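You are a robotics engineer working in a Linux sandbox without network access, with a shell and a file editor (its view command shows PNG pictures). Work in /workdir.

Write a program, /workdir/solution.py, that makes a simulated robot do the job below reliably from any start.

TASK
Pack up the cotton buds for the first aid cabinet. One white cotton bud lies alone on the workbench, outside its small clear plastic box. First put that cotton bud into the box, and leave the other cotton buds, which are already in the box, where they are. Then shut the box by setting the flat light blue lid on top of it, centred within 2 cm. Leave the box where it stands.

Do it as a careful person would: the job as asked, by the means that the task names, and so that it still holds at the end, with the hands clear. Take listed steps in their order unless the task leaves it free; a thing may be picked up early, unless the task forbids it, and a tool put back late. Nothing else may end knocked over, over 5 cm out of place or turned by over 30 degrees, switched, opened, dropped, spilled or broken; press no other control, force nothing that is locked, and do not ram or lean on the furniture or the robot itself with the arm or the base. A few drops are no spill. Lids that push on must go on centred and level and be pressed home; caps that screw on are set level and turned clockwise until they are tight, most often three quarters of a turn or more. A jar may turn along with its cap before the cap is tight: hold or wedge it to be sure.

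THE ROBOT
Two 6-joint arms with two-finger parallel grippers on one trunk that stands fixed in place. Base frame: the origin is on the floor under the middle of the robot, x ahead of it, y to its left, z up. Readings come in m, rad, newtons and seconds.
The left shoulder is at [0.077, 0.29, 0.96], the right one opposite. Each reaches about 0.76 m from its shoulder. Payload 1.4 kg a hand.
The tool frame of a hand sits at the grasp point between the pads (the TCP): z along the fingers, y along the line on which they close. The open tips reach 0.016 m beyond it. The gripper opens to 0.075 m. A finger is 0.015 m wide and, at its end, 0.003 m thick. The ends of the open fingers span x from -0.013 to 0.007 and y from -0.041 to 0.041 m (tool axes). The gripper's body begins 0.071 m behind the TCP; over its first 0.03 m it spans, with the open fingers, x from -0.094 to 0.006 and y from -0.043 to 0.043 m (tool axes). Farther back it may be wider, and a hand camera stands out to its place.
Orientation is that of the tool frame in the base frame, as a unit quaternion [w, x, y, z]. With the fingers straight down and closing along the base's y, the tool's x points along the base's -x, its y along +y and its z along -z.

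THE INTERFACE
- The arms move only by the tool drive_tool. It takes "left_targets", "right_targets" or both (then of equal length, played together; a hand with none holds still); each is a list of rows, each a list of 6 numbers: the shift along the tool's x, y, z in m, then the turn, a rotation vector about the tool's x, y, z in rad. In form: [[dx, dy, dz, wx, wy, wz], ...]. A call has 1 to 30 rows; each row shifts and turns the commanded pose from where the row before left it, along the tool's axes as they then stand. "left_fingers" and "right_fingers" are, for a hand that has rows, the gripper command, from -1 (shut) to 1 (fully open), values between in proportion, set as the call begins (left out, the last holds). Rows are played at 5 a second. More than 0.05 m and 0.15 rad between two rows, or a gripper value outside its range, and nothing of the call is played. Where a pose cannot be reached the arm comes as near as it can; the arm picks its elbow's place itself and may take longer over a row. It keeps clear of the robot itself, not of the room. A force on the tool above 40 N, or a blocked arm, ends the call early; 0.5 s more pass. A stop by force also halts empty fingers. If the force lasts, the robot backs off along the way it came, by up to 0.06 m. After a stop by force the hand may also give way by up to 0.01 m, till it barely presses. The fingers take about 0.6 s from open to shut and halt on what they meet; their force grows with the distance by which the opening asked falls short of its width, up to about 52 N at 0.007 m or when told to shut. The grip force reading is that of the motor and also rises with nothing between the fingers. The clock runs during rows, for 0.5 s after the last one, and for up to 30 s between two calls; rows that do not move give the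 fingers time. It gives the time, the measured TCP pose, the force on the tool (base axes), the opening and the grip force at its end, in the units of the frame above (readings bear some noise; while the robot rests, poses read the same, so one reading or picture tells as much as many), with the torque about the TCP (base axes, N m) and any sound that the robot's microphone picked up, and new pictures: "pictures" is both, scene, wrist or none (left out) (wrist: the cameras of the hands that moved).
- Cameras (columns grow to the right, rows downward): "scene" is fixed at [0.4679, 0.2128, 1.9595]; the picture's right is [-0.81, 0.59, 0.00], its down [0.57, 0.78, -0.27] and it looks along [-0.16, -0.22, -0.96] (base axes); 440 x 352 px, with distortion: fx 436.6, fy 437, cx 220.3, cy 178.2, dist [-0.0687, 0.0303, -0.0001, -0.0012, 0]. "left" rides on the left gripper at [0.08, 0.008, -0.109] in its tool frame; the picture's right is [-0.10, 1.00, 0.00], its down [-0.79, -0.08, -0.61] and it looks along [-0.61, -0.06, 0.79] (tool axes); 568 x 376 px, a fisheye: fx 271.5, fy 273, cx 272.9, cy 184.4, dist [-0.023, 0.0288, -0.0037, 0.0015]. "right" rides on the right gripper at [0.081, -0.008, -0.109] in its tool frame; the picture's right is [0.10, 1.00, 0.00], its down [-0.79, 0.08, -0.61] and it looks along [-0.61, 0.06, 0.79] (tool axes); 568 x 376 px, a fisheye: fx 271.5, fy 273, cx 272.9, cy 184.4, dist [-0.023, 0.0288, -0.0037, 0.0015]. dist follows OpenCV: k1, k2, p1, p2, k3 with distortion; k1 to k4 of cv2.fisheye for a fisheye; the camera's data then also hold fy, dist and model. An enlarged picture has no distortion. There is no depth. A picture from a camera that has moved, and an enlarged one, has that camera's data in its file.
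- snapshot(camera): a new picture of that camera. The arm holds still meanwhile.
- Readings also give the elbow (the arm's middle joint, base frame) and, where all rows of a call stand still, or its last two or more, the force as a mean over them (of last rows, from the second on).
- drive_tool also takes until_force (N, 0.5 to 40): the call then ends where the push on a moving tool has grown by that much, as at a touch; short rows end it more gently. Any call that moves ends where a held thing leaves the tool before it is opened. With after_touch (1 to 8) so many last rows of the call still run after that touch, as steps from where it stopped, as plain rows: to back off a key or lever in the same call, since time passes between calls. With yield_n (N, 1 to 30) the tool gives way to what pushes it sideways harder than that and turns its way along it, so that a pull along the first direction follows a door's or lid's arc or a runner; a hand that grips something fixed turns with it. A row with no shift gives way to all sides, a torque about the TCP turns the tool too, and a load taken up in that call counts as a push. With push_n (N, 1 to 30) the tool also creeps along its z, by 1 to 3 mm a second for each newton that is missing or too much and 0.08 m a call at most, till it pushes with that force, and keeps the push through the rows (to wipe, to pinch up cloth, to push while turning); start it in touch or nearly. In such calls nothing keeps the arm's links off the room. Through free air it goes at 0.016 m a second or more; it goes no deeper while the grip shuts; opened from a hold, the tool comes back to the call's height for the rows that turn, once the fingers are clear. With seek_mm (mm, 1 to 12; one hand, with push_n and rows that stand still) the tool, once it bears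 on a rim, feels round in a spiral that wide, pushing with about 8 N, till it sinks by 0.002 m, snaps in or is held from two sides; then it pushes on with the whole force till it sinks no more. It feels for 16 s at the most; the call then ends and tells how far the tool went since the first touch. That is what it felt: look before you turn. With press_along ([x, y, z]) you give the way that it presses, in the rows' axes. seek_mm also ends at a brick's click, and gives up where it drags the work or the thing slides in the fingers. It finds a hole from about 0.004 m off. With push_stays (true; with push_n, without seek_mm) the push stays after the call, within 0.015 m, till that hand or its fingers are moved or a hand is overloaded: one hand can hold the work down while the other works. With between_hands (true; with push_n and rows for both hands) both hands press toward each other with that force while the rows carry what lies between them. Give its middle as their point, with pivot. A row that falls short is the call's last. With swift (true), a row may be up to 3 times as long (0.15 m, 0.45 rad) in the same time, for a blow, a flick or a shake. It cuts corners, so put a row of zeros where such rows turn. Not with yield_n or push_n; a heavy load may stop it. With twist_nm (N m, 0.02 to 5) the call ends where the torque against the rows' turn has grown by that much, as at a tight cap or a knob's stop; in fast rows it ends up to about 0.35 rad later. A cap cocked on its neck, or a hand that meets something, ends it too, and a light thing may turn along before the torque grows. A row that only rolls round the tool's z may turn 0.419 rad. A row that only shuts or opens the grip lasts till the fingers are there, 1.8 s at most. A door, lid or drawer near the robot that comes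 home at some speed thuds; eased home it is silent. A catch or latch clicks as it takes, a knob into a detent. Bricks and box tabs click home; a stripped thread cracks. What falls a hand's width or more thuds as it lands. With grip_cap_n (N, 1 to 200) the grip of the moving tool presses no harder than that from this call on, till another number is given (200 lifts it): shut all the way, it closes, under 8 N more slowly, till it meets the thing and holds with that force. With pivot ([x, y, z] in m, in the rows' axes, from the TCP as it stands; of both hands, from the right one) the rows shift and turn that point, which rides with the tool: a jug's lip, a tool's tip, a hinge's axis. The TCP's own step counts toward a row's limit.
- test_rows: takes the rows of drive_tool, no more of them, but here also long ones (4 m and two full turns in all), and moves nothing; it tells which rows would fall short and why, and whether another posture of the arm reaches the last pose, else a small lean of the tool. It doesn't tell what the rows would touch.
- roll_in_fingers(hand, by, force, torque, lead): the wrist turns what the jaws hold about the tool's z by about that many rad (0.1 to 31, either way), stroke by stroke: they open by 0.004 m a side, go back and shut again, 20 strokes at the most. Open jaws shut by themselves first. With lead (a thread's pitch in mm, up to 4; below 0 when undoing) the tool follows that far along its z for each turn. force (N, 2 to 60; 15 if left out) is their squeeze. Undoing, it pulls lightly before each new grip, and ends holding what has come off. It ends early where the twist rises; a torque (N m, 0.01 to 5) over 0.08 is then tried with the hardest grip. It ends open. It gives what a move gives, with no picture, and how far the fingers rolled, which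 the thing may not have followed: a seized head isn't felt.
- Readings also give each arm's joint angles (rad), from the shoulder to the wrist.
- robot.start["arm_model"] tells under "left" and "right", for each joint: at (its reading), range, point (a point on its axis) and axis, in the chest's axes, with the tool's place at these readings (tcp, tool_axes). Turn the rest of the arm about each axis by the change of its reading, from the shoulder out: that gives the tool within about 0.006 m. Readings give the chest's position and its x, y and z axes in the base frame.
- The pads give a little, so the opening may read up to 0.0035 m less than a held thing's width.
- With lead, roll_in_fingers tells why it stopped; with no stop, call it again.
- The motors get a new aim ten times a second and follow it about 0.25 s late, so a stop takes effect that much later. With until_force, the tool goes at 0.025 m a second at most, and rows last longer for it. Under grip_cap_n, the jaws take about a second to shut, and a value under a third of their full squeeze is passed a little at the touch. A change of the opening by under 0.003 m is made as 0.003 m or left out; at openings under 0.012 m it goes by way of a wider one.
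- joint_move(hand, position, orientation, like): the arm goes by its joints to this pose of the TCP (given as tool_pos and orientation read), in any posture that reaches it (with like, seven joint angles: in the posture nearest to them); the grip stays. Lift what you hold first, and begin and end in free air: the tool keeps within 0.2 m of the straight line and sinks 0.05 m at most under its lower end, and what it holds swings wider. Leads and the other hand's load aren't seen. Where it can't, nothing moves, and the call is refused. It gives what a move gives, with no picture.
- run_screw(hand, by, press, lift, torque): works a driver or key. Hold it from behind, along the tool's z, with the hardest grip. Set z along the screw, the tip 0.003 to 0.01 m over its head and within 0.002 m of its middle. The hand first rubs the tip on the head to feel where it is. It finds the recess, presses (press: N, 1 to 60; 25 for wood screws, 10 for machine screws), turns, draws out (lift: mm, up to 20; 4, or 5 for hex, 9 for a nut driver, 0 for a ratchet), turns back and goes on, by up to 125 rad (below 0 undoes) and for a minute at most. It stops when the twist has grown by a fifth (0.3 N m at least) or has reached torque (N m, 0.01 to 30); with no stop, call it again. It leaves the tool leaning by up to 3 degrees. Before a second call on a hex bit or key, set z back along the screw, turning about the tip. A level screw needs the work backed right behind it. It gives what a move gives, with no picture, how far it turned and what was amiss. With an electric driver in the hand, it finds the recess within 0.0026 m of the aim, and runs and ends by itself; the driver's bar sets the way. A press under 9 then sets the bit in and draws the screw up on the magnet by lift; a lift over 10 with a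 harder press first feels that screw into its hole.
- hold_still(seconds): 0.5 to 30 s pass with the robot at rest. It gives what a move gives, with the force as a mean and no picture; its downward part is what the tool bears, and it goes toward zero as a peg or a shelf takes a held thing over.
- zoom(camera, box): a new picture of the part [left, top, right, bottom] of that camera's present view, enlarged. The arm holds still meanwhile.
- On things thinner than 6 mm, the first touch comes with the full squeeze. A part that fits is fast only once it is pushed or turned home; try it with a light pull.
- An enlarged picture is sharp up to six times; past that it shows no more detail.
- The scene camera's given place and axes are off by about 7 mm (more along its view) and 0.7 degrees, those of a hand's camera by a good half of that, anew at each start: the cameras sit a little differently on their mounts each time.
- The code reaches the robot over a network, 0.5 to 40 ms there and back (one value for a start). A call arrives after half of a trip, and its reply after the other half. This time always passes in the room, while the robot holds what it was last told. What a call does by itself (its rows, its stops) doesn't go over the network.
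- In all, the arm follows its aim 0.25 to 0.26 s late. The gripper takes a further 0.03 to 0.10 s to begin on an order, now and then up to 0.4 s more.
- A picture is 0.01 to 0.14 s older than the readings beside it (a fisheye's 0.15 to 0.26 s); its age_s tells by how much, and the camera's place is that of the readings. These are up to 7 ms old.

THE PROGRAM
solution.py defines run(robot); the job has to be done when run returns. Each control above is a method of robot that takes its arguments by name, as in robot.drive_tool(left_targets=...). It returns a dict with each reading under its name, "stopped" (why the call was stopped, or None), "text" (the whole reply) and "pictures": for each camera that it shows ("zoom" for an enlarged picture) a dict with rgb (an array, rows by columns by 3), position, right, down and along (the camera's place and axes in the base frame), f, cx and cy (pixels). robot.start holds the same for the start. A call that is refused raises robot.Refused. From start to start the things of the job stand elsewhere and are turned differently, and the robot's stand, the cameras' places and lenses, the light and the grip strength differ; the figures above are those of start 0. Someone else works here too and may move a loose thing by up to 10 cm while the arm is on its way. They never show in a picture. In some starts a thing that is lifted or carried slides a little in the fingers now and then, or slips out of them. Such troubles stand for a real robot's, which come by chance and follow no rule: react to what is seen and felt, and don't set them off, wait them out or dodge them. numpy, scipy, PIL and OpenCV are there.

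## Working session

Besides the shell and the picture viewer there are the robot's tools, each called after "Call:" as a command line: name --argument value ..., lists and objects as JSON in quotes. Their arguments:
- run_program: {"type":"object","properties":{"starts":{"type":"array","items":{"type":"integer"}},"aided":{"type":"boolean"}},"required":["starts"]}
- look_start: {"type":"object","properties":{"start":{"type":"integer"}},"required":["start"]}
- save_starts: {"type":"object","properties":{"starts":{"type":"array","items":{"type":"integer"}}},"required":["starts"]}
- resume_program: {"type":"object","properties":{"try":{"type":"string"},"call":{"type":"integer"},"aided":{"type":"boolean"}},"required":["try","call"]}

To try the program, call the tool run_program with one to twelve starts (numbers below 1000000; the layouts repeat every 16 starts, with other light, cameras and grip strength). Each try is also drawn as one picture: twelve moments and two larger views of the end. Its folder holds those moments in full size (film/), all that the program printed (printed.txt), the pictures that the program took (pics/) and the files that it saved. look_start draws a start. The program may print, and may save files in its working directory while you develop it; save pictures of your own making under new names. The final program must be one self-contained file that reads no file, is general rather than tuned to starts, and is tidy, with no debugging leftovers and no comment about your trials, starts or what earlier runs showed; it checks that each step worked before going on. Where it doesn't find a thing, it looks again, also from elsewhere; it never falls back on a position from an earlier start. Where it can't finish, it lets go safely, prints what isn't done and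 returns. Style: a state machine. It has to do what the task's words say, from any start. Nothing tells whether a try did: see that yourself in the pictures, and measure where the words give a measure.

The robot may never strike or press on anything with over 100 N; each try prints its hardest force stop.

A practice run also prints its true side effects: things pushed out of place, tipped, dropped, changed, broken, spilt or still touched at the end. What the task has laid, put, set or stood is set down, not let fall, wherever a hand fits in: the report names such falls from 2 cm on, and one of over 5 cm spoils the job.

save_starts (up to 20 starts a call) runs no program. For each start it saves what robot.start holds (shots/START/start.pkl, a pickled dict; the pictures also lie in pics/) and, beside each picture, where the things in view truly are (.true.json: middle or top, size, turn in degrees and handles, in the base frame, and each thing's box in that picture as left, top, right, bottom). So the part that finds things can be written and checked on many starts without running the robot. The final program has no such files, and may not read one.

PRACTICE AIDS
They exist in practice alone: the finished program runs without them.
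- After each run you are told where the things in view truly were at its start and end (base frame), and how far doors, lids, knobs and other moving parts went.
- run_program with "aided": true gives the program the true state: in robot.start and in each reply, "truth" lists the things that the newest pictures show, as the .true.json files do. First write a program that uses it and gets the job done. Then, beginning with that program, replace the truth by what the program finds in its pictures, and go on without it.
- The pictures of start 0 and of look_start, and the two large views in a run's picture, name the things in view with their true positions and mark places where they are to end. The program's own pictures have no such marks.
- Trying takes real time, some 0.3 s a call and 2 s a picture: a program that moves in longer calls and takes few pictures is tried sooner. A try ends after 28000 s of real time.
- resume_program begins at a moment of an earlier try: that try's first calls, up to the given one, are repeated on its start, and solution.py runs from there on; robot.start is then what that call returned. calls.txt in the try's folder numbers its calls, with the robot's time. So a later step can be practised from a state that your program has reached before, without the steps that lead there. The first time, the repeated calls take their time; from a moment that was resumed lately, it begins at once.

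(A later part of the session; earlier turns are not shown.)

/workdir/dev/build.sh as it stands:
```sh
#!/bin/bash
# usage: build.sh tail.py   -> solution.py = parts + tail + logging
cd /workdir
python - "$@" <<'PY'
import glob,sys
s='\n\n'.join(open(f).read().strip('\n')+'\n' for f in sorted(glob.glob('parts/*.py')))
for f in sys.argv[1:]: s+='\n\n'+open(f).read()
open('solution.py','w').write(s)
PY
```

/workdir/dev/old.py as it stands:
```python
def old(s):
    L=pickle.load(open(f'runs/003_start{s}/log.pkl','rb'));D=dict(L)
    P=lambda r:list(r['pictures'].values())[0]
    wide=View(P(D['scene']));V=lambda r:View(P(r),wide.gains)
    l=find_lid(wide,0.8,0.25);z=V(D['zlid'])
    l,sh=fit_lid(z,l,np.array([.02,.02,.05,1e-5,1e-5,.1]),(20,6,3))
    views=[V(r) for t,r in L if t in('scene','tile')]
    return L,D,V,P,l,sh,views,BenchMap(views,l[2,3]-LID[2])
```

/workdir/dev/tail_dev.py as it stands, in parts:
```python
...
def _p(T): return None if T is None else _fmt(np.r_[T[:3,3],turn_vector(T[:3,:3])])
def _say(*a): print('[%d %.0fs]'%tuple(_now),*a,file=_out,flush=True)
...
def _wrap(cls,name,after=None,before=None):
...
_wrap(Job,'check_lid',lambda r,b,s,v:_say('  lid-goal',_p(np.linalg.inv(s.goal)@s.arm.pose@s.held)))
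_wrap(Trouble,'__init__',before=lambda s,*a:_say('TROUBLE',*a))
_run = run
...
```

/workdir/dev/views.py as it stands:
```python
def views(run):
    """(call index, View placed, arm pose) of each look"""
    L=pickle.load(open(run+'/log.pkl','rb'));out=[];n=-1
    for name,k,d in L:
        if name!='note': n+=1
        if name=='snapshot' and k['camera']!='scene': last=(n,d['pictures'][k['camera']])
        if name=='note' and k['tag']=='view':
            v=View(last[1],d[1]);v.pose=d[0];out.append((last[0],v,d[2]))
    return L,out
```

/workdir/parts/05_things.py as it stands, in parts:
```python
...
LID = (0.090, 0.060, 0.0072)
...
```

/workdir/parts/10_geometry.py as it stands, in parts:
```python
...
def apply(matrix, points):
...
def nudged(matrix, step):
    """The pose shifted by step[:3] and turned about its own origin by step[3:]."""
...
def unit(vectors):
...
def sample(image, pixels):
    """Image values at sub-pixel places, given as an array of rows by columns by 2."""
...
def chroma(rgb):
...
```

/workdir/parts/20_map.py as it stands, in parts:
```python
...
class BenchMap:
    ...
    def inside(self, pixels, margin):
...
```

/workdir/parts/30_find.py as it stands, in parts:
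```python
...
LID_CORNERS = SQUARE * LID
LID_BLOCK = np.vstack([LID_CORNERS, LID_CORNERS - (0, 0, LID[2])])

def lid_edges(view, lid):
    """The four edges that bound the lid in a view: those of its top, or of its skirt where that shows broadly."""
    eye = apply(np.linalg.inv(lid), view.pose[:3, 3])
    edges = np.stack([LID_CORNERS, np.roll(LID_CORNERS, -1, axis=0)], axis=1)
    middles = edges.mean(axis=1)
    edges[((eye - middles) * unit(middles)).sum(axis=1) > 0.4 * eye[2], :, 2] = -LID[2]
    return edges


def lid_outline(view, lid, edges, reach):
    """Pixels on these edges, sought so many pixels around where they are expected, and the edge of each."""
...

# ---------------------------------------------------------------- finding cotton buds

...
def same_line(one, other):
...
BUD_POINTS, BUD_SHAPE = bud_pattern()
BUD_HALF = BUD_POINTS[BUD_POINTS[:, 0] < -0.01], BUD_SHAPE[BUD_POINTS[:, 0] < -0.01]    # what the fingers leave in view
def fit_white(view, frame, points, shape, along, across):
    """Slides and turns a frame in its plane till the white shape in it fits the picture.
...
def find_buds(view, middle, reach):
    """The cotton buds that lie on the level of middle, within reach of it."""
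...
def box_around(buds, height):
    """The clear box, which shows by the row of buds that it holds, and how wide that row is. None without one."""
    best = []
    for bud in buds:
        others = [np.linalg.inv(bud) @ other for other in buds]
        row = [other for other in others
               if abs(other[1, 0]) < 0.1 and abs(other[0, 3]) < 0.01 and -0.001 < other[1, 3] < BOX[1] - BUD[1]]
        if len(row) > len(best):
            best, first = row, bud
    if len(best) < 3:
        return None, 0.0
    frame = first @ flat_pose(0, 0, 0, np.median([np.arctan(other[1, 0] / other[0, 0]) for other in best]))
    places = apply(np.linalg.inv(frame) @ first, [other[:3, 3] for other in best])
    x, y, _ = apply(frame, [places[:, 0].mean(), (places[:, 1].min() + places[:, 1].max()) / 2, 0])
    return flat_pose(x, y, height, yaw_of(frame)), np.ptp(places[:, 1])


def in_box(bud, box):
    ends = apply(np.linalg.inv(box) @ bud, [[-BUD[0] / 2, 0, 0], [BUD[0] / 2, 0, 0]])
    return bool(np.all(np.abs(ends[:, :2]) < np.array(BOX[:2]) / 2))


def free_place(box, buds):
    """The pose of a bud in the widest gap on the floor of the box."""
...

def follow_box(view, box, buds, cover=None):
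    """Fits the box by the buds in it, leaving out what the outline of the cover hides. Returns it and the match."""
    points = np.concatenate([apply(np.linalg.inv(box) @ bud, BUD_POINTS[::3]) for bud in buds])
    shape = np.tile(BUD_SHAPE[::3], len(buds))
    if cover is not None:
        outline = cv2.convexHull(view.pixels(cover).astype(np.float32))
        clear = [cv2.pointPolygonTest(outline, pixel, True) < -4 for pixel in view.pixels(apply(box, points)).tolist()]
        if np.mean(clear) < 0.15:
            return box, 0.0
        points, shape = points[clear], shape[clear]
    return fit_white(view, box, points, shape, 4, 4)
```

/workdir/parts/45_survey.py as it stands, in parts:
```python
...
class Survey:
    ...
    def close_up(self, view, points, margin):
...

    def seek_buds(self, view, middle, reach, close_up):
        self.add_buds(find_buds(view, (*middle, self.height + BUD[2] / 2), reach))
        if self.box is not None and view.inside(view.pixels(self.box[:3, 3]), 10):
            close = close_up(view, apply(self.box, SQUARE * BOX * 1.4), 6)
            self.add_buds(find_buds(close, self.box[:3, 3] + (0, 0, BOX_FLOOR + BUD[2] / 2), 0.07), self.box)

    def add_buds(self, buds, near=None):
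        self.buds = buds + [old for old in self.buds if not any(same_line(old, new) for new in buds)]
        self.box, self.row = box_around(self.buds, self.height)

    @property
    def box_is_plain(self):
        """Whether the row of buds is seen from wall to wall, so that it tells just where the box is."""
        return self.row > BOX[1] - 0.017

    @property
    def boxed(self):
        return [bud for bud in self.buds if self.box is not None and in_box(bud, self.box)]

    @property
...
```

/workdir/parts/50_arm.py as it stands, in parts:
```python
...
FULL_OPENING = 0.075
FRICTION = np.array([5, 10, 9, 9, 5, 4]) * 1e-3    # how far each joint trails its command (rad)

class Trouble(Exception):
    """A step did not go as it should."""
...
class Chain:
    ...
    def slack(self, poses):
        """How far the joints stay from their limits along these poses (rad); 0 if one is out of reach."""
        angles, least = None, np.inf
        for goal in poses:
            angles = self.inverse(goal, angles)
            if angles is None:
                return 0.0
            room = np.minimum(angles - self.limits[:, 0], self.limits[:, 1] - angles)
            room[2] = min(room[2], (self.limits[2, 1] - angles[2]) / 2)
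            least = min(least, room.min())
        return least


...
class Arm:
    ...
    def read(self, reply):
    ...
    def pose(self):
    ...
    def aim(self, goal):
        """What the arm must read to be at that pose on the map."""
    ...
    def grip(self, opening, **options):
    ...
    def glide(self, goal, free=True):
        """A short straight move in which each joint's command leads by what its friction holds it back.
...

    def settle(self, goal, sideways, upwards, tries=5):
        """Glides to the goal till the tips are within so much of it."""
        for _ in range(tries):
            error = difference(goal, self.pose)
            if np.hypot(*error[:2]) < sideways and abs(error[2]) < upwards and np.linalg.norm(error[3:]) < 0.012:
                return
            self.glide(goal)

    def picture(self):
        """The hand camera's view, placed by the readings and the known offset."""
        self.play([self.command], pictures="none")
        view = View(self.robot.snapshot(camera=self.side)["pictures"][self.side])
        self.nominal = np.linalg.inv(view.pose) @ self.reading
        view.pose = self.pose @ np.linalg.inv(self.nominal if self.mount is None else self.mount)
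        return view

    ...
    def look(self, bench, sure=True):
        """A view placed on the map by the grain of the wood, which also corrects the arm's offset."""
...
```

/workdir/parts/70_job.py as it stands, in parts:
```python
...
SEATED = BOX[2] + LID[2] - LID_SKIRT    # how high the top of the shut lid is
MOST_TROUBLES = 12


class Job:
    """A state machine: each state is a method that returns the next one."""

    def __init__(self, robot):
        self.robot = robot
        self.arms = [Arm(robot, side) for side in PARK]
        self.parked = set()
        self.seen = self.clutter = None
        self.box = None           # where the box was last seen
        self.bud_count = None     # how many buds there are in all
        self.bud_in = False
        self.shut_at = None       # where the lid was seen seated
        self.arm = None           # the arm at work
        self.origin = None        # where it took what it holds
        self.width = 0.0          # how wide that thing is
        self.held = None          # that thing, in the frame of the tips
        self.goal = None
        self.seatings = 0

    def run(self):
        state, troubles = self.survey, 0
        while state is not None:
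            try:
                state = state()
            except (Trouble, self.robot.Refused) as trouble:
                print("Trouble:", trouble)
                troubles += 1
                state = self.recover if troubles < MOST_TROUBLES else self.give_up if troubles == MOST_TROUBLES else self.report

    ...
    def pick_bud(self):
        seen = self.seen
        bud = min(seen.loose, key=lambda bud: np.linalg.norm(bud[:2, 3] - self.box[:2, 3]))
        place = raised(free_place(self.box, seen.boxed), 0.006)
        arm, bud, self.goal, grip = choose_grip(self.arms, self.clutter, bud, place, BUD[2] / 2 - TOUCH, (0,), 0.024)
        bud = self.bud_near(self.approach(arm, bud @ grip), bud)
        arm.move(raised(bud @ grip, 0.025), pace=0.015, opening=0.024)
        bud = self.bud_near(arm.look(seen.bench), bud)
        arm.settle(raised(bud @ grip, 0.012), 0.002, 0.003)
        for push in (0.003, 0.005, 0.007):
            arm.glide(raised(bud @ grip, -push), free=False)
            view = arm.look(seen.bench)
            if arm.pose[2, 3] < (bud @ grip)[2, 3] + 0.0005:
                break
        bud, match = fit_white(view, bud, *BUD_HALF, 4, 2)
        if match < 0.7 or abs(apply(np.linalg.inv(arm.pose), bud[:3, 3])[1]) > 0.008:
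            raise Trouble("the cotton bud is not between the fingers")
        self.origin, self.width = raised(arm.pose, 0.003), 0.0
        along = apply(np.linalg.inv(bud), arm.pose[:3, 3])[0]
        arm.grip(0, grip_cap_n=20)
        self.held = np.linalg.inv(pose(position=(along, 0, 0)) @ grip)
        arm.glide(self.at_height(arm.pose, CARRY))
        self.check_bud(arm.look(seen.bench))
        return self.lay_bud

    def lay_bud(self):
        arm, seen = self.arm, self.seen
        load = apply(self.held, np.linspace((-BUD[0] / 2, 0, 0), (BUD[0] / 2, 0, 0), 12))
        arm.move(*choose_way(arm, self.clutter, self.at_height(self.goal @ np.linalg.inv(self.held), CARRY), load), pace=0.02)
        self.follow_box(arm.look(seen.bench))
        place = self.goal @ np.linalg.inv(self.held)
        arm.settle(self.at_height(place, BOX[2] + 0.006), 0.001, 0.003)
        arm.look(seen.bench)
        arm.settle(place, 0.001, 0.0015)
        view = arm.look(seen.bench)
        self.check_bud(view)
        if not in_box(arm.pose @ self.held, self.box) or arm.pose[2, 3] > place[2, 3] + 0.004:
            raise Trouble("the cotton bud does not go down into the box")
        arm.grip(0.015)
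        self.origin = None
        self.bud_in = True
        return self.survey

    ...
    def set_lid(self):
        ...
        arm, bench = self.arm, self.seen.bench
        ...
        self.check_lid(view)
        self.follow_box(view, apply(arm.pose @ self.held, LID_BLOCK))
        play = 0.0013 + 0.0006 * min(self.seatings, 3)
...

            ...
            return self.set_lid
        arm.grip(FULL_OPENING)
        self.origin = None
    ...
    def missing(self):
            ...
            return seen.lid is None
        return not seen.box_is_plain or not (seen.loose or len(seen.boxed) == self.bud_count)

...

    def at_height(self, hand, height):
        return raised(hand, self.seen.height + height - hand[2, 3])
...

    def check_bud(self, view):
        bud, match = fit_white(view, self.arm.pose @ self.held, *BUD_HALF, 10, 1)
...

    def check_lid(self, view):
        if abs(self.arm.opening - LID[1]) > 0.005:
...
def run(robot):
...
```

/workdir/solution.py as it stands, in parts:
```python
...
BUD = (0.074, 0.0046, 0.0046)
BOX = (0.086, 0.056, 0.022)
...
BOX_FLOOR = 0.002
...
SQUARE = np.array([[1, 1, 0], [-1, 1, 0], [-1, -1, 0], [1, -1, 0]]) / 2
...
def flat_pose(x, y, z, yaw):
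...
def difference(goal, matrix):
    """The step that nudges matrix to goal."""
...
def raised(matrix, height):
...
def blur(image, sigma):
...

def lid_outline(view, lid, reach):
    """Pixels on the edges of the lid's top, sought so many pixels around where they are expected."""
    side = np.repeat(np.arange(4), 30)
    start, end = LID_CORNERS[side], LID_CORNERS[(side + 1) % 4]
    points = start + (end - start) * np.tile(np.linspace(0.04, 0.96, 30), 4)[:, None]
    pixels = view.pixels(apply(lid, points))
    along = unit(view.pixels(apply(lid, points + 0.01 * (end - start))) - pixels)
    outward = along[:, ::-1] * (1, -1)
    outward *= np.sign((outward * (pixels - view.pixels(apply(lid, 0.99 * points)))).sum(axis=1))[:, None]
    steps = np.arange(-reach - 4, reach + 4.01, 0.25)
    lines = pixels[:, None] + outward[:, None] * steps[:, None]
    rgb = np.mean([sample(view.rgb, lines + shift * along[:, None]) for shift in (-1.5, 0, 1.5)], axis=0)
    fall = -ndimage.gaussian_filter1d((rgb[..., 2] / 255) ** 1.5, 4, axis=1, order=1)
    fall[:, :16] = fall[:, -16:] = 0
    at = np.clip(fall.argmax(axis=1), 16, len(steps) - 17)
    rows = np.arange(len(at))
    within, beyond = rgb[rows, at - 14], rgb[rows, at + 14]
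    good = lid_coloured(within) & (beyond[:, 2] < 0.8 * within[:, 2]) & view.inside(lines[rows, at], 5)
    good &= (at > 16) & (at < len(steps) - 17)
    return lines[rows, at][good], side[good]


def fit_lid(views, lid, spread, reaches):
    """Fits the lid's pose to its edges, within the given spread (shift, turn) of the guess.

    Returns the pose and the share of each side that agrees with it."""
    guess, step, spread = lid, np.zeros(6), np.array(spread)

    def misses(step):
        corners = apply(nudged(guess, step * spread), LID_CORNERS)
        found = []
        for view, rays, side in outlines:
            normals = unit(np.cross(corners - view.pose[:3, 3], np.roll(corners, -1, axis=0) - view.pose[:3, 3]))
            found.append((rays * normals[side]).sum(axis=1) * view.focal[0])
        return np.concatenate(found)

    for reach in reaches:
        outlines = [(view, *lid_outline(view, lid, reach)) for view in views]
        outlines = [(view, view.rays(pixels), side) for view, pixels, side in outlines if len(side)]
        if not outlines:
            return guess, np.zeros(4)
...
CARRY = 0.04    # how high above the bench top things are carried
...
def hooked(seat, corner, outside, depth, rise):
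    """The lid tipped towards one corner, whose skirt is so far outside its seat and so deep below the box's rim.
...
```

```bash
cd /workdir; python - <<'E'
s=open('parts/30_find.py').read()
a=s.index('def lid_edges');b=s.index('# ---------------------------------------------------------------- finding cotton buds')
new='''def lid_outline(view, lid, reach):
    """Pixels on the edges of the lid's top, sought so many pixels around where they are expected, and their sides.

    Where a side faces the camera, the lower edge of its skirt counts too."""
    side = np.repeat(np.arange(4), 30)
    start, end = LID_CORNERS[side], LID_CORNERS[(side + 1) % 4]
    points = start + (end - start) * np.tile(np.linspace(0.04, 0.96, 30), 4)[:, None]
    pixels = view.pixels(apply(lid, points))
    along = unit(view.pixels(apply(lid, points + 0.01 * (end - start))) - pixels)
    outward = along[:, ::-1] * (1, -1)
    outward *= np.sign((outward * (pixels - view.pixels(apply(lid, 0.99 * points)))).sum(axis=1))[:, None]
    skirt = view.pixels(apply(lid, points - (0, 0, LID[2]))) - pixels
    skirt *= (skirt * outward).sum(axis=1, keepdims=True) > 0
    lines = pixels[:, None] + outward[:, None] * np.arange(-reach - 3.5, reach + 3.51, 0.25)[:, None]
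    top, foot = (np.mean([sample(view.rgb, edge + shift * along[:, None]) for shift in (-1.5, 0, 1.5)], axis=0).clip(0)
                 for edge in (lines, lines + skirt[:, None]))
    slope = sum(np.linalg.norm(ndimage.gaussian_filter1d((rgb / 255) ** 1.5, 4, axis=1, order=1), axis=-1) for rgb in (top, foot))
    within, beyond = top[:, :-28], foot[:, 28:]
    red, yellow = np.moveaxis(chroma(within), -1, 0)
    fits = (red > -0.35) & (red < 0.04) & (yellow < 0.45) & (within[..., 1] > 35)
    fits &= np.linalg.norm(np.log((within + 8) / (beyond + 8)), axis=-1) > 0.35
    strength = (slope * (slope == ndimage.maximum_filter1d(slope, 7, axis=1)))[:, 14:-14] * fits
    found = lines[np.arange(len(lines)), strength.argmax(axis=1) + 14]
    good = (strength.max(axis=1) > 0) & view.inside(found, 5)
    return found[good], side[good]


def fit_lid(view, lid, spread, reaches):
    """Fits the lid's pose to its edges, within the given spread (shift, turn) of the guess.

    Returns the pose and the share of each side that agrees with it."""
    guess, step = lid, np.zeros(6)

    def misses(step):
        corners = apply(nudged(guess, step * spread), LID_CORNERS) - view.pose[:3, 3]
        return (rays * unit(np.cross(corners, np.roll(corners, -1, axis=0)))[side]).sum(axis=1) * view.focal[0]

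    def costs(step):
        miss = misses(step) * 8 / reach
        return np.r_[np.sign(miss) * np.sqrt(np.log1p(miss ** 2)), step]

    for reach in reaches:
        pixels, side = lid_outline(view, lid, reach)
        if len(side) < 10:
            return guess, np.zeros(4)
        rays = view.rays(pixels)
        step = optimize.least_squares(costs, step).x
        lid = nudged(guess, step * spread)
    return lid, np.bincount(side[np.abs(misses(step)) < 1.0], minlength=4) / 30


'''
open('parts/30_find.py','w').write(s[:a]+new+s[b:])
E
cp /tmp/v.py dev/t_lid.py; python dev/t_lid.py
```

```text
63 [-0.05  0.01  0.04  0.   -0.02  0.01] [1. 1. 1. 1.] held [22.85 -0.37 81.4  -0.09 -1.31 -0.04] conv 0.09
66 [-0.05  0.01 -0.   -0.05 -0.02 -0.01] [1. 1. 1. 1.] held [12.74  4.81 20.88  0.13  0.08  0.1 ] conv 0.06
71 [-0.1   0.03  0.02 -0.05 -0.    0.01] [0.97 1.   0.93 1.  ] held [-0.37 -0.3  -3.04 -0.    0.05 -0.21] conv 0.04
74 [ 0.18 -0.09 -0.12 -0.07  0.06 -0.12] [0.87 1.   0.77 1.  ] held [-0.34 -0.36 -3.07  0.1   0.03 -0.21] conv 0.05
77 [ 0.05  0.18  0.05 -0.01 -0.18 -0.17] [1.   0.93 0.93 0.93] held [-0.5  -0.4  -2.95  0.24  0.1  -0.25] conv 0.05
81 [ 0.1   0.24  0.1   0.03  0.03 -0.19] [1.   0.97 0.93 1.  ] held [-0.27 -0.37 -3.16 -0.11 -0.01 -0.28] conv 0.04
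85 [ 0.08  0.02  0.08  0.05  0.09 -0.12] [1.   0.9  0.87 0.97] held [-0.24 -0.38 -3.25 -0.14  0.05 -0.28] conv 0.04
88 [ 0.1   0.07  0.07  0.01  0.03 -0.11] [1.   0.9  0.87 1.  ] held [-0.44 -0.38 -3.32  0.08  3.4  -0.2 ] conv 0.07
91 [ 0.04  0.06  0.05  0.04 -0.04 -0.08] [1.   0.93 0.93 1.  ] held [-0.43 -0.4  -3.31  0.08  3.22 -0.19] conv 0.08
94 [ 0.19 -0.65 -0.18 -0.03 -0.08 -0.19] [1.   0.83 0.83 1.  ] held [-0.39 -0.36 -3.29  0.12  2.23 -0.29] conv 0.06
97 [-0.06  0.7   0.03 -0.23 -0.2  -0.07] [0.97 0.9  0.83 1.  ] held [-0.68 -0.41 -3.03  0.17  2.31 -0.27] conv 0.04
104 [ 0.16  0.3   0.14  0.11  0.08 -0.24] [1.   0.87 0.87 1.  ] held [-0.4  -0.34 -3.29 -0.01  2.29 -0.21] conv 0.06
108 [ 0.24  0.11  0.12  0.11  0.2  -0.4 ] [1.   0.9  0.87 1.  ] held [-0.37 -0.31 -3.31 -0.05  2.29 -0.24] conv 0.05
111 [ 0.07 -0.06  0.03  0.01 -0.03 -0.11] [1.   1.   0.97 1.  ] held [-0.44 -0.36 -3.21  0.06  2.26 -0.22] conv 0.03
114 [ 0.05 -0.06  0.   -0.03 -0.02 -0.07] [1.   0.97 0.93 1.  ] held [-0.43 -0.37 -3.26  0.11  2.35 -0.23] conv 0.04
117 [ 0.05  0.5   0.15  0.   -0.   -0.1 ] [1.   0.93 0.93 0.87] held [-0.42 -0.34 -3.27  0.02  2.36 -0.25] conv 0.04
121 [ 0.06  0.32  0.18  0.02  0.05 -0.04] [1. 1. 1. 1.] held [ 9.63  2.53 14.25  1.18  1.11 -0.25] conv 0.04
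12 [ 0.24  0.23 -1.    0.    0.    0.01] [1. 1. 1. 1.] [1. 1. 1. 1.]
8 [ 0.    0.   -0.01 -0.    0.   -0.  ] [1. 1. 1. 1.] [1. 1. 1. 1.]
7 [-0.39  0.29 -2.22  0.   -0.   -0.01] [1.   1.   0.93 0.47] [1.   1.   0.93 0.47]
4 [ 0.34 -0.16 -0.73  0.   -0.   -0.01] [1. 1. 1. 1.] [1. 1. 1. 1.]
13 [-0.03  0.3  -0.79  0.   -0.    0.02] [1. 1. 1. 1.] [1. 1. 1. 1.]
27 [-0.    0.14 -0.37  0.   -0.    0.05] [1. 1. 1. 1.] [1. 1. 1. 1.]
```

```bash
cd /workdir; python - <<'E'
def sub(f,a,b,cnt=1):
    s=open(f).read(); assert a in s,(f,a); open(f,'w').write(s.replace(a,b,cnt))
def between(f,a,b,new):
    s=open(f).read(); i=s.index(a); j=s.index(b,i) if b else len(s); open(f,'w').write(s[:i]+new+s[j:])
sub('parts/30_find.py','def in_box(','''def fit_rim(view, box, reach):
    """Slides the box by up to reach (along, across) and turns it till its faintly darker rim fits the picture.

    Returns the box and whether its long sides were plain to see."""
    red = np.log(view.rgb[..., 0] + 8)
    ground = ((chroma(blur(view.rgb, 1.0))[..., 1] > 0.4) & (view.rgb[..., 1] > 30)).astype(np.float32)

    def best_shift(frame, axis):
        shifts = np.arange(-reach[axis] - 0.003, reach[axis] + 0.003, 0.0002)
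        points = np.full((60, len(shifts), 3), BOX[2])
        points[..., 1 - axis] = np.linspace(-0.46, 0.46, 60)[:, None] * BOX[1 - axis]
        scores = -0.2 * (shifts / reach[axis]) ** 2
        for side in (-1, 1):
            points[..., axis] = side * BOX[axis] / 2 + shifts
            pixels = view.pixels(apply(frame, points))
            clear = ndimage.minimum_filter1d(sample(ground, pixels), 9, axis=1) > 0.9
            rise = side * ndimage.gaussian_filter1d(sample(red, pixels), 1.8, axis=1, order=1)
            rise = ndimage.uniform_filter1d(rise * clear, 7, axis=0)
            rise -= ndimage.median_filter(rise, (1, 31), mode="nearest")
            scores += np.mean(np.tanh(rise / 0.012) * clear, axis=0)
        best = scores[15:-15].argmax() + 15
        return scores[best], shifts[best]

    frames = [box @ flat_pose(0, 0, 0, yaw) for yaw in np.arange(-0.048, 0.049, 0.006)]
    fits = np.array([[best_shift(frame, axis) for axis in (0, 1)] for frame in frames])
    best = fits[..., 0].sum(axis=1).argmax()
    scores, shifts = fits[best].T
    if scores[1] < 0.6:
        return box, False
    return frames[best] @ pose(position=(*shifts * (scores > 0.6), 0)), True


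def in_box(''')
sub('parts/30_find.py','places[:, 0].mean()','np.median(places[:, 0])')
between('parts/30_find.py','def follow_box',None,'''def box_stands(view, box, buds, cover=None):
    """Whether the buds of the box show where they were, leaving out what the outline of the cover hides."""
    points = np.concatenate([apply(np.linalg.inv(box) @ bud, BUD_POINTS[::3]) for bud in buds])
    shape = np.tile(BUD_SHAPE[::3], len(buds))
    if cover is not None:
        outline = cv2.convexHull(view.pixels(cover).astype(np.float32))
        clear = [cv2.pointPolygonTest(outline, pixel, True) < -4 for pixel in view.pixels(apply(box, points)).tolist()]
        if np.mean(clear) < 0.1:
            return False
        points, shape = points[clear], shape[clear]
    found, match = fit_white(view, box, points, shape, 4, 4)
    return match > 0.55 and np.all(np.abs(apply(np.linalg.inv(box), found[:3, 3])[:2]) < (0.004, 0.0025))
''')
between('parts/45_survey.py','    def seek_buds','    @property','''    def seek_buds(self, view, middle, reach, close_up):
        """Finds buds, and the box roughly by those that it holds and then closely by its rim."""
        self.add_buds(find_buds(view, (*middle, self.height + BUD[2] / 2), reach))
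        box, _ = box_around(self.buds, self.height)
        if box is not None and view.inside(view.pixels(box[:3, 3]), 10):
            close = close_up(view, apply(box, SQUARE * BOX * 1.4), 6)
            self.add_buds(find_buds(close, box[:3, 3] + (0, 0, BOX_FLOOR + BUD[2] / 2), 0.07))
            box, self.row = box_around(self.buds, self.height)
            if box is not None:
                self.box, _ = fit_rim(close, box, (0.004, max(0.002, (BOX[1] - BUD[1] - self.row) / 2)))

    def add_buds(self, buds):
        self.buds = buds + [old for old in self.buds if not any(same_line(old, new) for new in buds)]

''')
between('parts/45_survey.py','    @property\n    def box_is_plain','    @property\n    def boxed','')
sub('parts/50_arm.py','[5, 10, 9, 9, 5, 4]','[4, 14, 8, 7, 5, 4]')
sub('parts/50_arm.py','room[2] = min(room[2], (self.limits[2, 1] - angles[2]) / 2)','room[2] = min(0.75 * (angles[2] - self.limits[2, 0]), 0.5 * (self.limits[2, 1] - angles[2]))')
between('parts/50_arm.py','    def settle','    def picture','''    def is_at(self, goal, sideways, upwards):
        error = difference(goal, self.pose)
        return np.hypot(*error[:2]) < sideways and abs(error[2]) < upwards and np.linalg.norm(error[3:]) < 0.014

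    def settle(self, goal, sideways, upwards):
        """Glides to the goal till the tips are within so much of it."""
        for _ in range(6):
            if not self.is_at(goal, sideways, upwards):
                self.glide(goal)

''')
J='parts/70_job.py'
sub(J,'raised(free_place(self.box, seen.boxed), 0.006)','raised(free_place(self.box, seen.boxed), 0.005)')
between(J,'        self.follow_box(arm.look(seen.bench))','        arm.grip(0.015)','''        self.check_box(arm.look(seen.bench))
        for _ in range(5):
            arm.settle(self.at_height(self.hand_for(self.goal), BOX[2] + 0.007), 0.001, 0.002)
            self.check_bud(arm.look(seen.bench), sure=False)
            if arm.is_at(self.at_height(self.hand_for(self.goal), BOX[2] + 0.007), 0.0015, 0.003):
                break
        arm.settle(raised(self.hand_for(self.goal), 0.007), 0.0012, 0.003)
        self.check_bud(arm.look(seen.bench), sure=False)
        arm.settle(self.hand_for(self.goal), 0.0015, 0.002)
        self.check_bud(arm.look(seen.bench))
        bud = arm.pose @ self.held
        if not in_box(bud, self.box) or bud[2, 3] > self.goal[2, 3] + 0.006:
            raise Trouble("the cotton bud does not go down into the box")
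''')
s=open(J).read().replace('self.goal @ np.linalg.inv(self.held), CARRY','self.hand_for(self.goal), CARRY');open(J,'w').write(s)
between(J,'        self.follow_box(view, apply','        arm.grip(FULL_OPENING)','''        self.check_box(view, apply(arm.pose @ self.held, LID_BLOCK))

        def hand(corner, outside, depth, rise):
            return self.hand_for(hooked(self.goal, corner, outside, depth, rise))

        corner = max(((-1, -1), (-1, 1)), key=lambda corner: arm.chain.slack([arm.aim(hand(corner, 0, -0.004, 0.009))]))
        for place, sideways, upwards in HOOKING:
            for _ in range(4):
                arm.settle(hand(corner, *place), sideways, upwards)
                self.check_lid(arm.look(bench))
                if arm.is_at(hand(corner, *place), sideways + 0.0005, upwards + 0.0005):
                    break
        for depth in (0.0055, 0.007, 0.008):
            arm.glide(hand(corner, -0.0015, depth, 0), free=False)
            self.check_lid(arm.look(bench))
            if (arm.pose @ self.held)[2, 3] < self.goal[2, 3] + 0.0025:
                break
        else:
            raise Trouble("the lid does not go down over the box")
''')
sub(J,'MOST_TROUBLES = 12','''MOST_TROUBLES = 12

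# The lid's way onto the box: (outside, depth, rise) as for hooked(), and how closely sideways and upwards.
HOOKING = (((0.0025, -0.004, 0.009), 0.0012, 0.002),
           ((0.0025, 0.0035, 0.009), 0.0018, 0.0015),
           ((-0.001, 0.004, 0.009), 0.0013, 0.0015))''')
sub(J,'        self.seatings = 0\n','')
sub(J,'return not seen.box_is_plain or not (seen.loose or len(seen.boxed) == self.bud_count)','''if self.bud_count is not None and len(seen.buds) >= self.bud_count:
            return seen.box is None
        return not seen.loose or seen.row < BOX[1] - 0.017''')
sub(J,'    def at_height','''    def hand_for(self, place):
        """Where the hand has to be for the held thing to be at that place."""
        return place @ np.linalg.inv(self.held)

    def at_height''')
between(J,'    def check_bud','    def check_lid','''    def check_bud(self, view, sure=True):
        """Sees how the bud sits in the fingers. In front of other buds it need not show."""
        bud, match = fit_white(view, self.arm.pose @ self.held, *BUD_HALF, 10, 1)
        if match > 0.8:
            self.held = np.linalg.inv(self.arm.pose) @ bud
        elif self.arm.opening < 0.0005 or (sure and match < 0.6):
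            raise Trouble("the cotton bud is not in the fingers as it should be")

''')
between(J,'    def follow_box','\n\ndef run(','''    def check_box(self, view, cover=None):
        if not box_stands(view, self.box, self.seen.boxed, cover):
            raise Trouble("the box is no longer where it was")
''')
T='dev/tail_dev.py'
sub(T,"_wrap(Trouble,","""def _truth(name):
    for n,k,r in reversed(_log):
        if n=='snapshot' and 'truth' in r:
            t=r['truth'];t=t if isinstance(t,list) else t['things']
            return [x for x in t if x['name']==name]
    return []
def _rel(s,name):
    me=((s.arm.pose@s.held)[:3,3]-s.box[:3,3])*1e3-(0,0,LID[2]*500*('lid' in name))
    b,t=_truth('cotton bud box'),_truth(name)
    if b and t:
        t=max(t,key=lambda x:x['centre'][2]);tr=(np.array(t['centre'])-[*b[0]['centre'][:2],0.78])*1e3
        if np.abs(me[:2]).max()<20: _say('  REL',name[-3:],'me',me,'true',tr,'bias',me-tr,'tilt',t['tilt'],'box',b[0]['centre'],b[0]['yaw'],b[0]['tilt'])
_wrap(Job,'check_lid',lambda r,b,s,v:_rel(s,'cotton bud box lid'))
_wrap(Job,'check_bud',lambda r,b,s,v,**k:_rel(s,'cotton bud'))
_wrap(None,'fit_rim',lambda r,b,v,box,reach:_say('  rim',r[1],_p(np.linalg.inv(box)@r[0])))
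_wrap(Trouble,""")
E
dev/build.sh dev/tail_dev.py; python -m pyflakes solution.py 2>/dev/null | head
```

```text
(no output)
```

Call:
run_program --starts '[0,8,7,4]' --aided true

```text
start 0: the program crashed; ended at 128 s after 117 calls; force stops 0; side effects: none; picture: runs/013_start0/film.png
truly, at the start (base frame, m): cotton bud middle [0.42, 0.1, 0.782], turned -60.0 degrees; cotton bud box middle [0.43, -0.12, 0.791], turned -90.0 degrees; cotton bud box lid middle [0.469, -0.006, 0.784], turned 0.0 degrees; wax applicator middle [0.49, 0.17, 0.807], turned -90.0 degrees; cotton bud middle [0.409, -0.12, 0.784], turned -90.0 degrees; cotton bud middle [0.415, -0.122, 0.784], turned -90.0 degrees; cotton bud middle [0.421, -0.118, 0.784], turned -90.0 degrees; cotton bud middle [0.433, -0.121, 0.784], turned -90.0 degrees; cotton bud middle [0.439, -0.118, 0.784], turned -90.0 degrees; cotton bud middle [0.445, -0.122, 0.784], turned -90.0 degrees; cotton bud middle [0.451, -0.119, 0.784], turned -90.0 degrees; wax tin middle [0.52, 0.3, 0.797], turned -90.0 degrees; bandage roll middle [0.53, -0.06, 0.805]; bandage roll middle [0.54, -0.135, 0.805]; box of gauze pads middle [0.65, 0.11, 0.832], turned -96.0 degrees; box of gauze pads middle [0.67, 0.22, 0.832], turned -82.0 degrees
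truly, at the end (base frame, m): cotton bud middle [0.428, -0.124, 0.784], turned -91.0 degrees; cotton bud box middle [0.431, -0.122, 0.791], turned -90.0 degrees; cotton bud box lid middle [0.431, -0.122, 0.8], turned -90.0 degrees; cotton bud middle [0.422, -0.12, 0.784], turned -90.0 degrees; cotton bud middle [0.434, -0.123, 0.784], turned -90.0 degrees; cotton bud middle [0.44, -0.121, 0.784], turned -90.0 degrees; cotton bud middle [0.416, -0.124, 0.784], turned -90.0 degrees; cotton bud middle [0.41, -0.122, 0.784], turned -90.0 degrees; cotton bud middle [0.446, -0.124, 0.784], turned -90.0 degrees; cotton bud middle [0.452, -0.122, 0.784], turned -90.0 degrees; bandage roll middle [0.54, -0.135, 0.805]; bandage roll middle [0.53, -0.06, 0.805]; pill bottle middle [0.65, -0.08, 0.828], turned -90.0 degrees; lid middle [0.65, -0.08, 0.87], turned -90.0 degrees; antiseptic tube middle [0.67, 0.01, 0.836], turned -90.0 degrees; wax applicator middle [0.49, 0.17, 0.807], turned -90.0 degrees
Traceback (most recent call last):
  File "solution.py", line 1377, in run
    try: _run(_Logged(robot))
         ~~~~^^^^^^^^^^^^^^^^
  File "solution.py", line 1313, in run
    Job(robot).run()
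    ~~~~~~~~~~~~~~^^
  File "solution.py", line 1013, in run
    state = state()
  File "solution.py", line 1341, in g
    r=f(*a,**k)
  File "solution.py", line 1173, in set_lid
    lid = self.lid_near(arm.look(bench), lid, 0.005, (12, 6, 3))
                                         ^^^
UnboundLocalError: cannot access local variable 'lid' where it is not associated with a value

start 8: the program crashed; ended at 215 s after 189 calls; force stops 0; side effects: none; picture: runs/013_start8/film.png
truly, at the start (base frame, m): cotton bud middle [0.42, 0.1, 0.782], turned -60.0 degrees; cotton bud box middle [0.43, -0.12, 0.791], turned -90.0 degrees; cotton bud box lid middle [0.535, 0.054, 0.784], turned 0.0 degrees; cotton bud middle [0.409, -0.12, 0.784], turned -90.0 degrees; cotton bud middle [0.415, -0.122, 0.784], turned -90.0 degrees; cotton bud middle [0.421, -0.118, 0.784], turned -90.0 degrees; cotton bud middle [0.433, -0.121, 0.784], turned -90.0 degrees; cotton bud middle [0.439, -0.118, 0.784], turned -90.0 degrees; cotton bud middle [0.445, -0.122, 0.784], turned -90.0 degrees; cotton bud middle [0.451, -0.119, 0.784], turned -90.0 degrees; bandage roll middle [0.54, -0.135, 0.805]; bandage roll middle [0.53, -0.06, 0.805]; spare shelf middle [0.43, 0.63, 0.789], turned -89.0 degrees; wax tin middle [0.52, 0.3, 0.797], turned -90.0 degrees; lid middle [0.65, -0.08, 0.87], turned -90.0 degrees; pill bottle middle [0.65, -0.08, 0.828], turned -90.0 degrees
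truly, at the end (base frame, m): cotton bud middle [0.426, -0.124, 0.784], turned -91.0 degrees; cotton bud box middle [0.43, -0.124, 0.791], turned -90.0 degrees; cotton bud box lid middle [0.43, -0.124, 0.8], turned -90.0 degrees; cotton bud middle [0.433, -0.124, 0.784], turned -90.0 degrees; cotton bud middle [0.421, -0.122, 0.784], turned -91.0 degrees; cotton bud middle [0.439, -0.123, 0.784], turned -90.0 degrees; cotton bud middle [0.415, -0.126, 0.784], turned -90.0 degrees; cotton bud middle [0.445, -0.126, 0.784], turned -90.0 degrees; cotton bud middle [0.409, -0.124, 0.784], turned -90.0 degrees; cotton bud middle [0.451, -0.124, 0.784], turned -90.0 degrees; bandage roll middle [0.54, -0.135, 0.805]; bandage roll middle [0.53, -0.06, 0.805]; pill bottle middle [0.65, -0.08, 0.828], turned -90.0 degrees; lid middle [0.65, -0.08, 0.87], turned -90.0 degrees; antiseptic tube middle [0.67, 0.01, 0.836], turned -90.0 degrees; wax applicator middle [0.49, 0.17, 0.807], turned -90.0 degrees
Trouble: the lid does not go down over the box
Traceback (most recent call last):
  File "solution.py", line 1377, in run
    try: _run(_Logged(robot))
         ~~~~^^^^^^^^^^^^^^^^
  File "solution.py", line 1313, in run
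    Job(robot).run()
    ~~~~~~~~~~~~~~^^
  File "solution.py", line 1013, in run
    state = state()
  File "solution.py", line 1341, in g
    r=f(*a,**k)
  File "solution.py", line 1173, in set_lid
    lid = self.lid_near(arm.look(bench), lid, 0.005, (12, 6, 3))
                                         ^^^
UnboundLocalError: cannot access local variable 'lid' where it is not associated with a value

start 7: the program crashed; ended at 131 s after 132 calls; force stops 0; side effects: none; picture: runs/013_start7/film.png
truly, at the start (base frame, m): cotton bud middle [0.37, 0.1, 0.782], turned -60.0 degrees; cotton bud box middle [0.38, -0.12, 0.791], turned -90.0 degrees; cotton bud box lid middle [0.453, -0.001, 0.784], turned 0.0 degrees; cotton bud middle [0.359, -0.12, 0.784], turned -90.0 degrees; cotton bud middle [0.365, -0.122, 0.784], turned -90.0 degrees; cotton bud middle [0.371, -0.118, 0.784], turned -90.0 degrees; cotton bud middle [0.383, -0.121, 0.784], turned -90.0 degrees; cotton bud middle [0.389, -0.118, 0.784], turned -90.0 degrees; cotton bud middle [0.395, -0.122, 0.784], turned -90.0 degrees; cotton bud middle [0.401, -0.119, 0.784], turned -90.0 degrees; wax applicator middle [0.44, 0.17, 0.807], turned -90.0 degrees; bandage roll middle [0.49, -0.135, 0.805]; bandage roll middle [0.48, -0.06, 0.805]; wax tin middle [0.47, 0.3, 0.797], turned -90.0 degrees; box of gauze pads middle [0.6, 0.11, 0.832], turned -96.0 degrees; lid middle [0.6, -0.08, 0.87], turned -90.0 degrees
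truly, at the end (base frame, m): cotton bud middle [0.376, -0.122, 0.784], turned -89.0 degrees; cotton bud box middle [0.38, -0.122, 0.791], turned -90.0 degrees; cotton bud box lid middle [0.379, -0.121, 0.8], turned -90.0 degrees; cotton bud middle [0.37, -0.12, 0.784], turned -90.0 degrees; cotton bud middle [0.388, -0.12, 0.784], turned -90.0 degrees; cotton bud middle [0.383, -0.122, 0.784], turned -90.0 degrees; cotton bud middle [0.364, -0.123, 0.784], turned -90.0 degrees; cotton bud middle [0.358, -0.122, 0.784], turned -90.0 degrees; cotton bud middle [0.394, -0.124, 0.784], turned -90.0 degrees; cotton bud middle [0.4, -0.121, 0.784], turned -90.0 degrees; bandage roll middle [0.48, -0.06, 0.805]; bandage roll middle [0.49, -0.135, 0.805]; pill bottle middle [0.6, -0.08, 0.828], turned -90.0 degrees; lid middle [0.6, -0.08, 0.87], turned -90.0 degrees; antiseptic tube middle [0.62, 0.01, 0.836], turned -90.0 degrees; wax applicator middle [0.44, 0.17, 0.807], turned -90.0 degrees
Trouble: the cotton bud is no longer where it was
Traceback (most recent call last):
  File "solution.py", line 1377, in run
    try: _run(_Logged(robot))
         ~~~~^^^^^^^^^^^^^^^^
  File "solution.py", line 1313, in run
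    Job(robot).run()
    ~~~~~~~~~~~~~~^^
  File "solution.py", line 1013, in run
    state = state()
  File "solution.py", line 1341, in g
    r=f(*a,**k)
  File "solution.py", line 1173, in set_lid
    lid = self.lid_near(arm.look(bench), lid, 0.005, (12, 6, 3))
                                         ^^^
UnboundLocalError: cannot access local variable 'lid' where it is not associated with a value

start 4: the program crashed; ended at 131 s after 132 calls; force stops 0; side effects: none; picture: runs/013_start4/film.png
truly, at the start (base frame, m): cotton bud middle [0.42, 0.15, 0.782], turned -60.0 degrees; cotton bud box middle [0.43, -0.07, 0.791], turned -90.0 degrees; cotton bud box lid middle [0.515, 0.057, 0.784], turned 0.0 degrees; cotton bud middle [0.409, -0.07, 0.784], turned -90.0 degrees; cotton bud middle [0.415, -0.072, 0.784], turned -90.0 degrees; cotton bud middle [0.421, -0.068, 0.784], turned -90.0 degrees; cotton bud middle [0.433, -0.071, 0.784], turned -90.0 degrees; cotton bud middle [0.439, -0.068, 0.784], turned -90.0 degrees; cotton bud middle [0.445, -0.072, 0.784], turned -90.0 degrees; cotton bud middle [0.451, -0.069, 0.784], turned -90.0 degrees; bandage roll middle [0.54, -0.085, 0.805]; bandage roll middle [0.53, -0.01, 0.805]; spare shelf middle [0.43, 0.68, 0.789], turned -89.0 degrees; wax tin middle [0.52, 0.35, 0.797], turned -90.0 degrees; lid middle [0.65, -0.03, 0.87], turned -90.0 degrees; pill bottle middle [0.65, -0.03, 0.828], turned -90.0 degrees
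truly, at the end (base frame, m): cotton bud middle [0.426, -0.071, 0.784], turned -90.0 degrees; cotton bud box middle [0.43, -0.072, 0.791], turned -90.0 degrees; cotton bud box lid middle [0.43, -0.072, 0.8], turned -90.0 degrees; cotton bud middle [0.421, -0.07, 0.784], turned -90.0 degrees; cotton bud middle [0.439, -0.07, 0.784], turned -90.0 degrees; cotton bud middle [0.433, -0.072, 0.784], turned -90.0 degrees; cotton bud middle [0.415, -0.073, 0.784], turned -90.0 degrees; cotton bud middle [0.445, -0.074, 0.784], turned -90.0 degrees; cotton bud middle [0.451, -0.071, 0.784], turned -90.0 degrees; cotton bud middle [0.409, -0.072, 0.784], turned -90.0 degrees; bandage roll middle [0.53, -0.01, 0.805]; bandage roll middle [0.54, -0.085, 0.805]; pill bottle middle [0.65, -0.03, 0.828], turned -90.0 degrees; lid middle [0.65, -0.03, 0.87], turned -90.0 degrees; antiseptic tube middle [0.67, 0.06, 0.836], turned -90.0 degrees; wax applicator middle [0.49, 0.22, 0.807], turned -90.0 degrees
Trouble: the cotton bud is no longer where it was
Traceback (most recent call last):
  File "solution.py", line 1377, in run
    try: _run(_Logged(robot))
         ~~~~^^^^^^^^^^^^^^^^
  File "solution.py", line 1313, in run
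    Job(robot).run()
    ~~~~~~~~~~~~~~^^
  File "solution.py", line 1013, in run
    state = state()
  File "solution.py", line 1341, in g
    r=f(*a,**k)
  File "solution.py", line 1173, in set_lid
    lid = self.lid_near(arm.look(bench), lid, 0.005, (12, 6, 3))
                                         ^^^
UnboundLocalError: cannot access local variable 'lid' where it is not associated with a value
```

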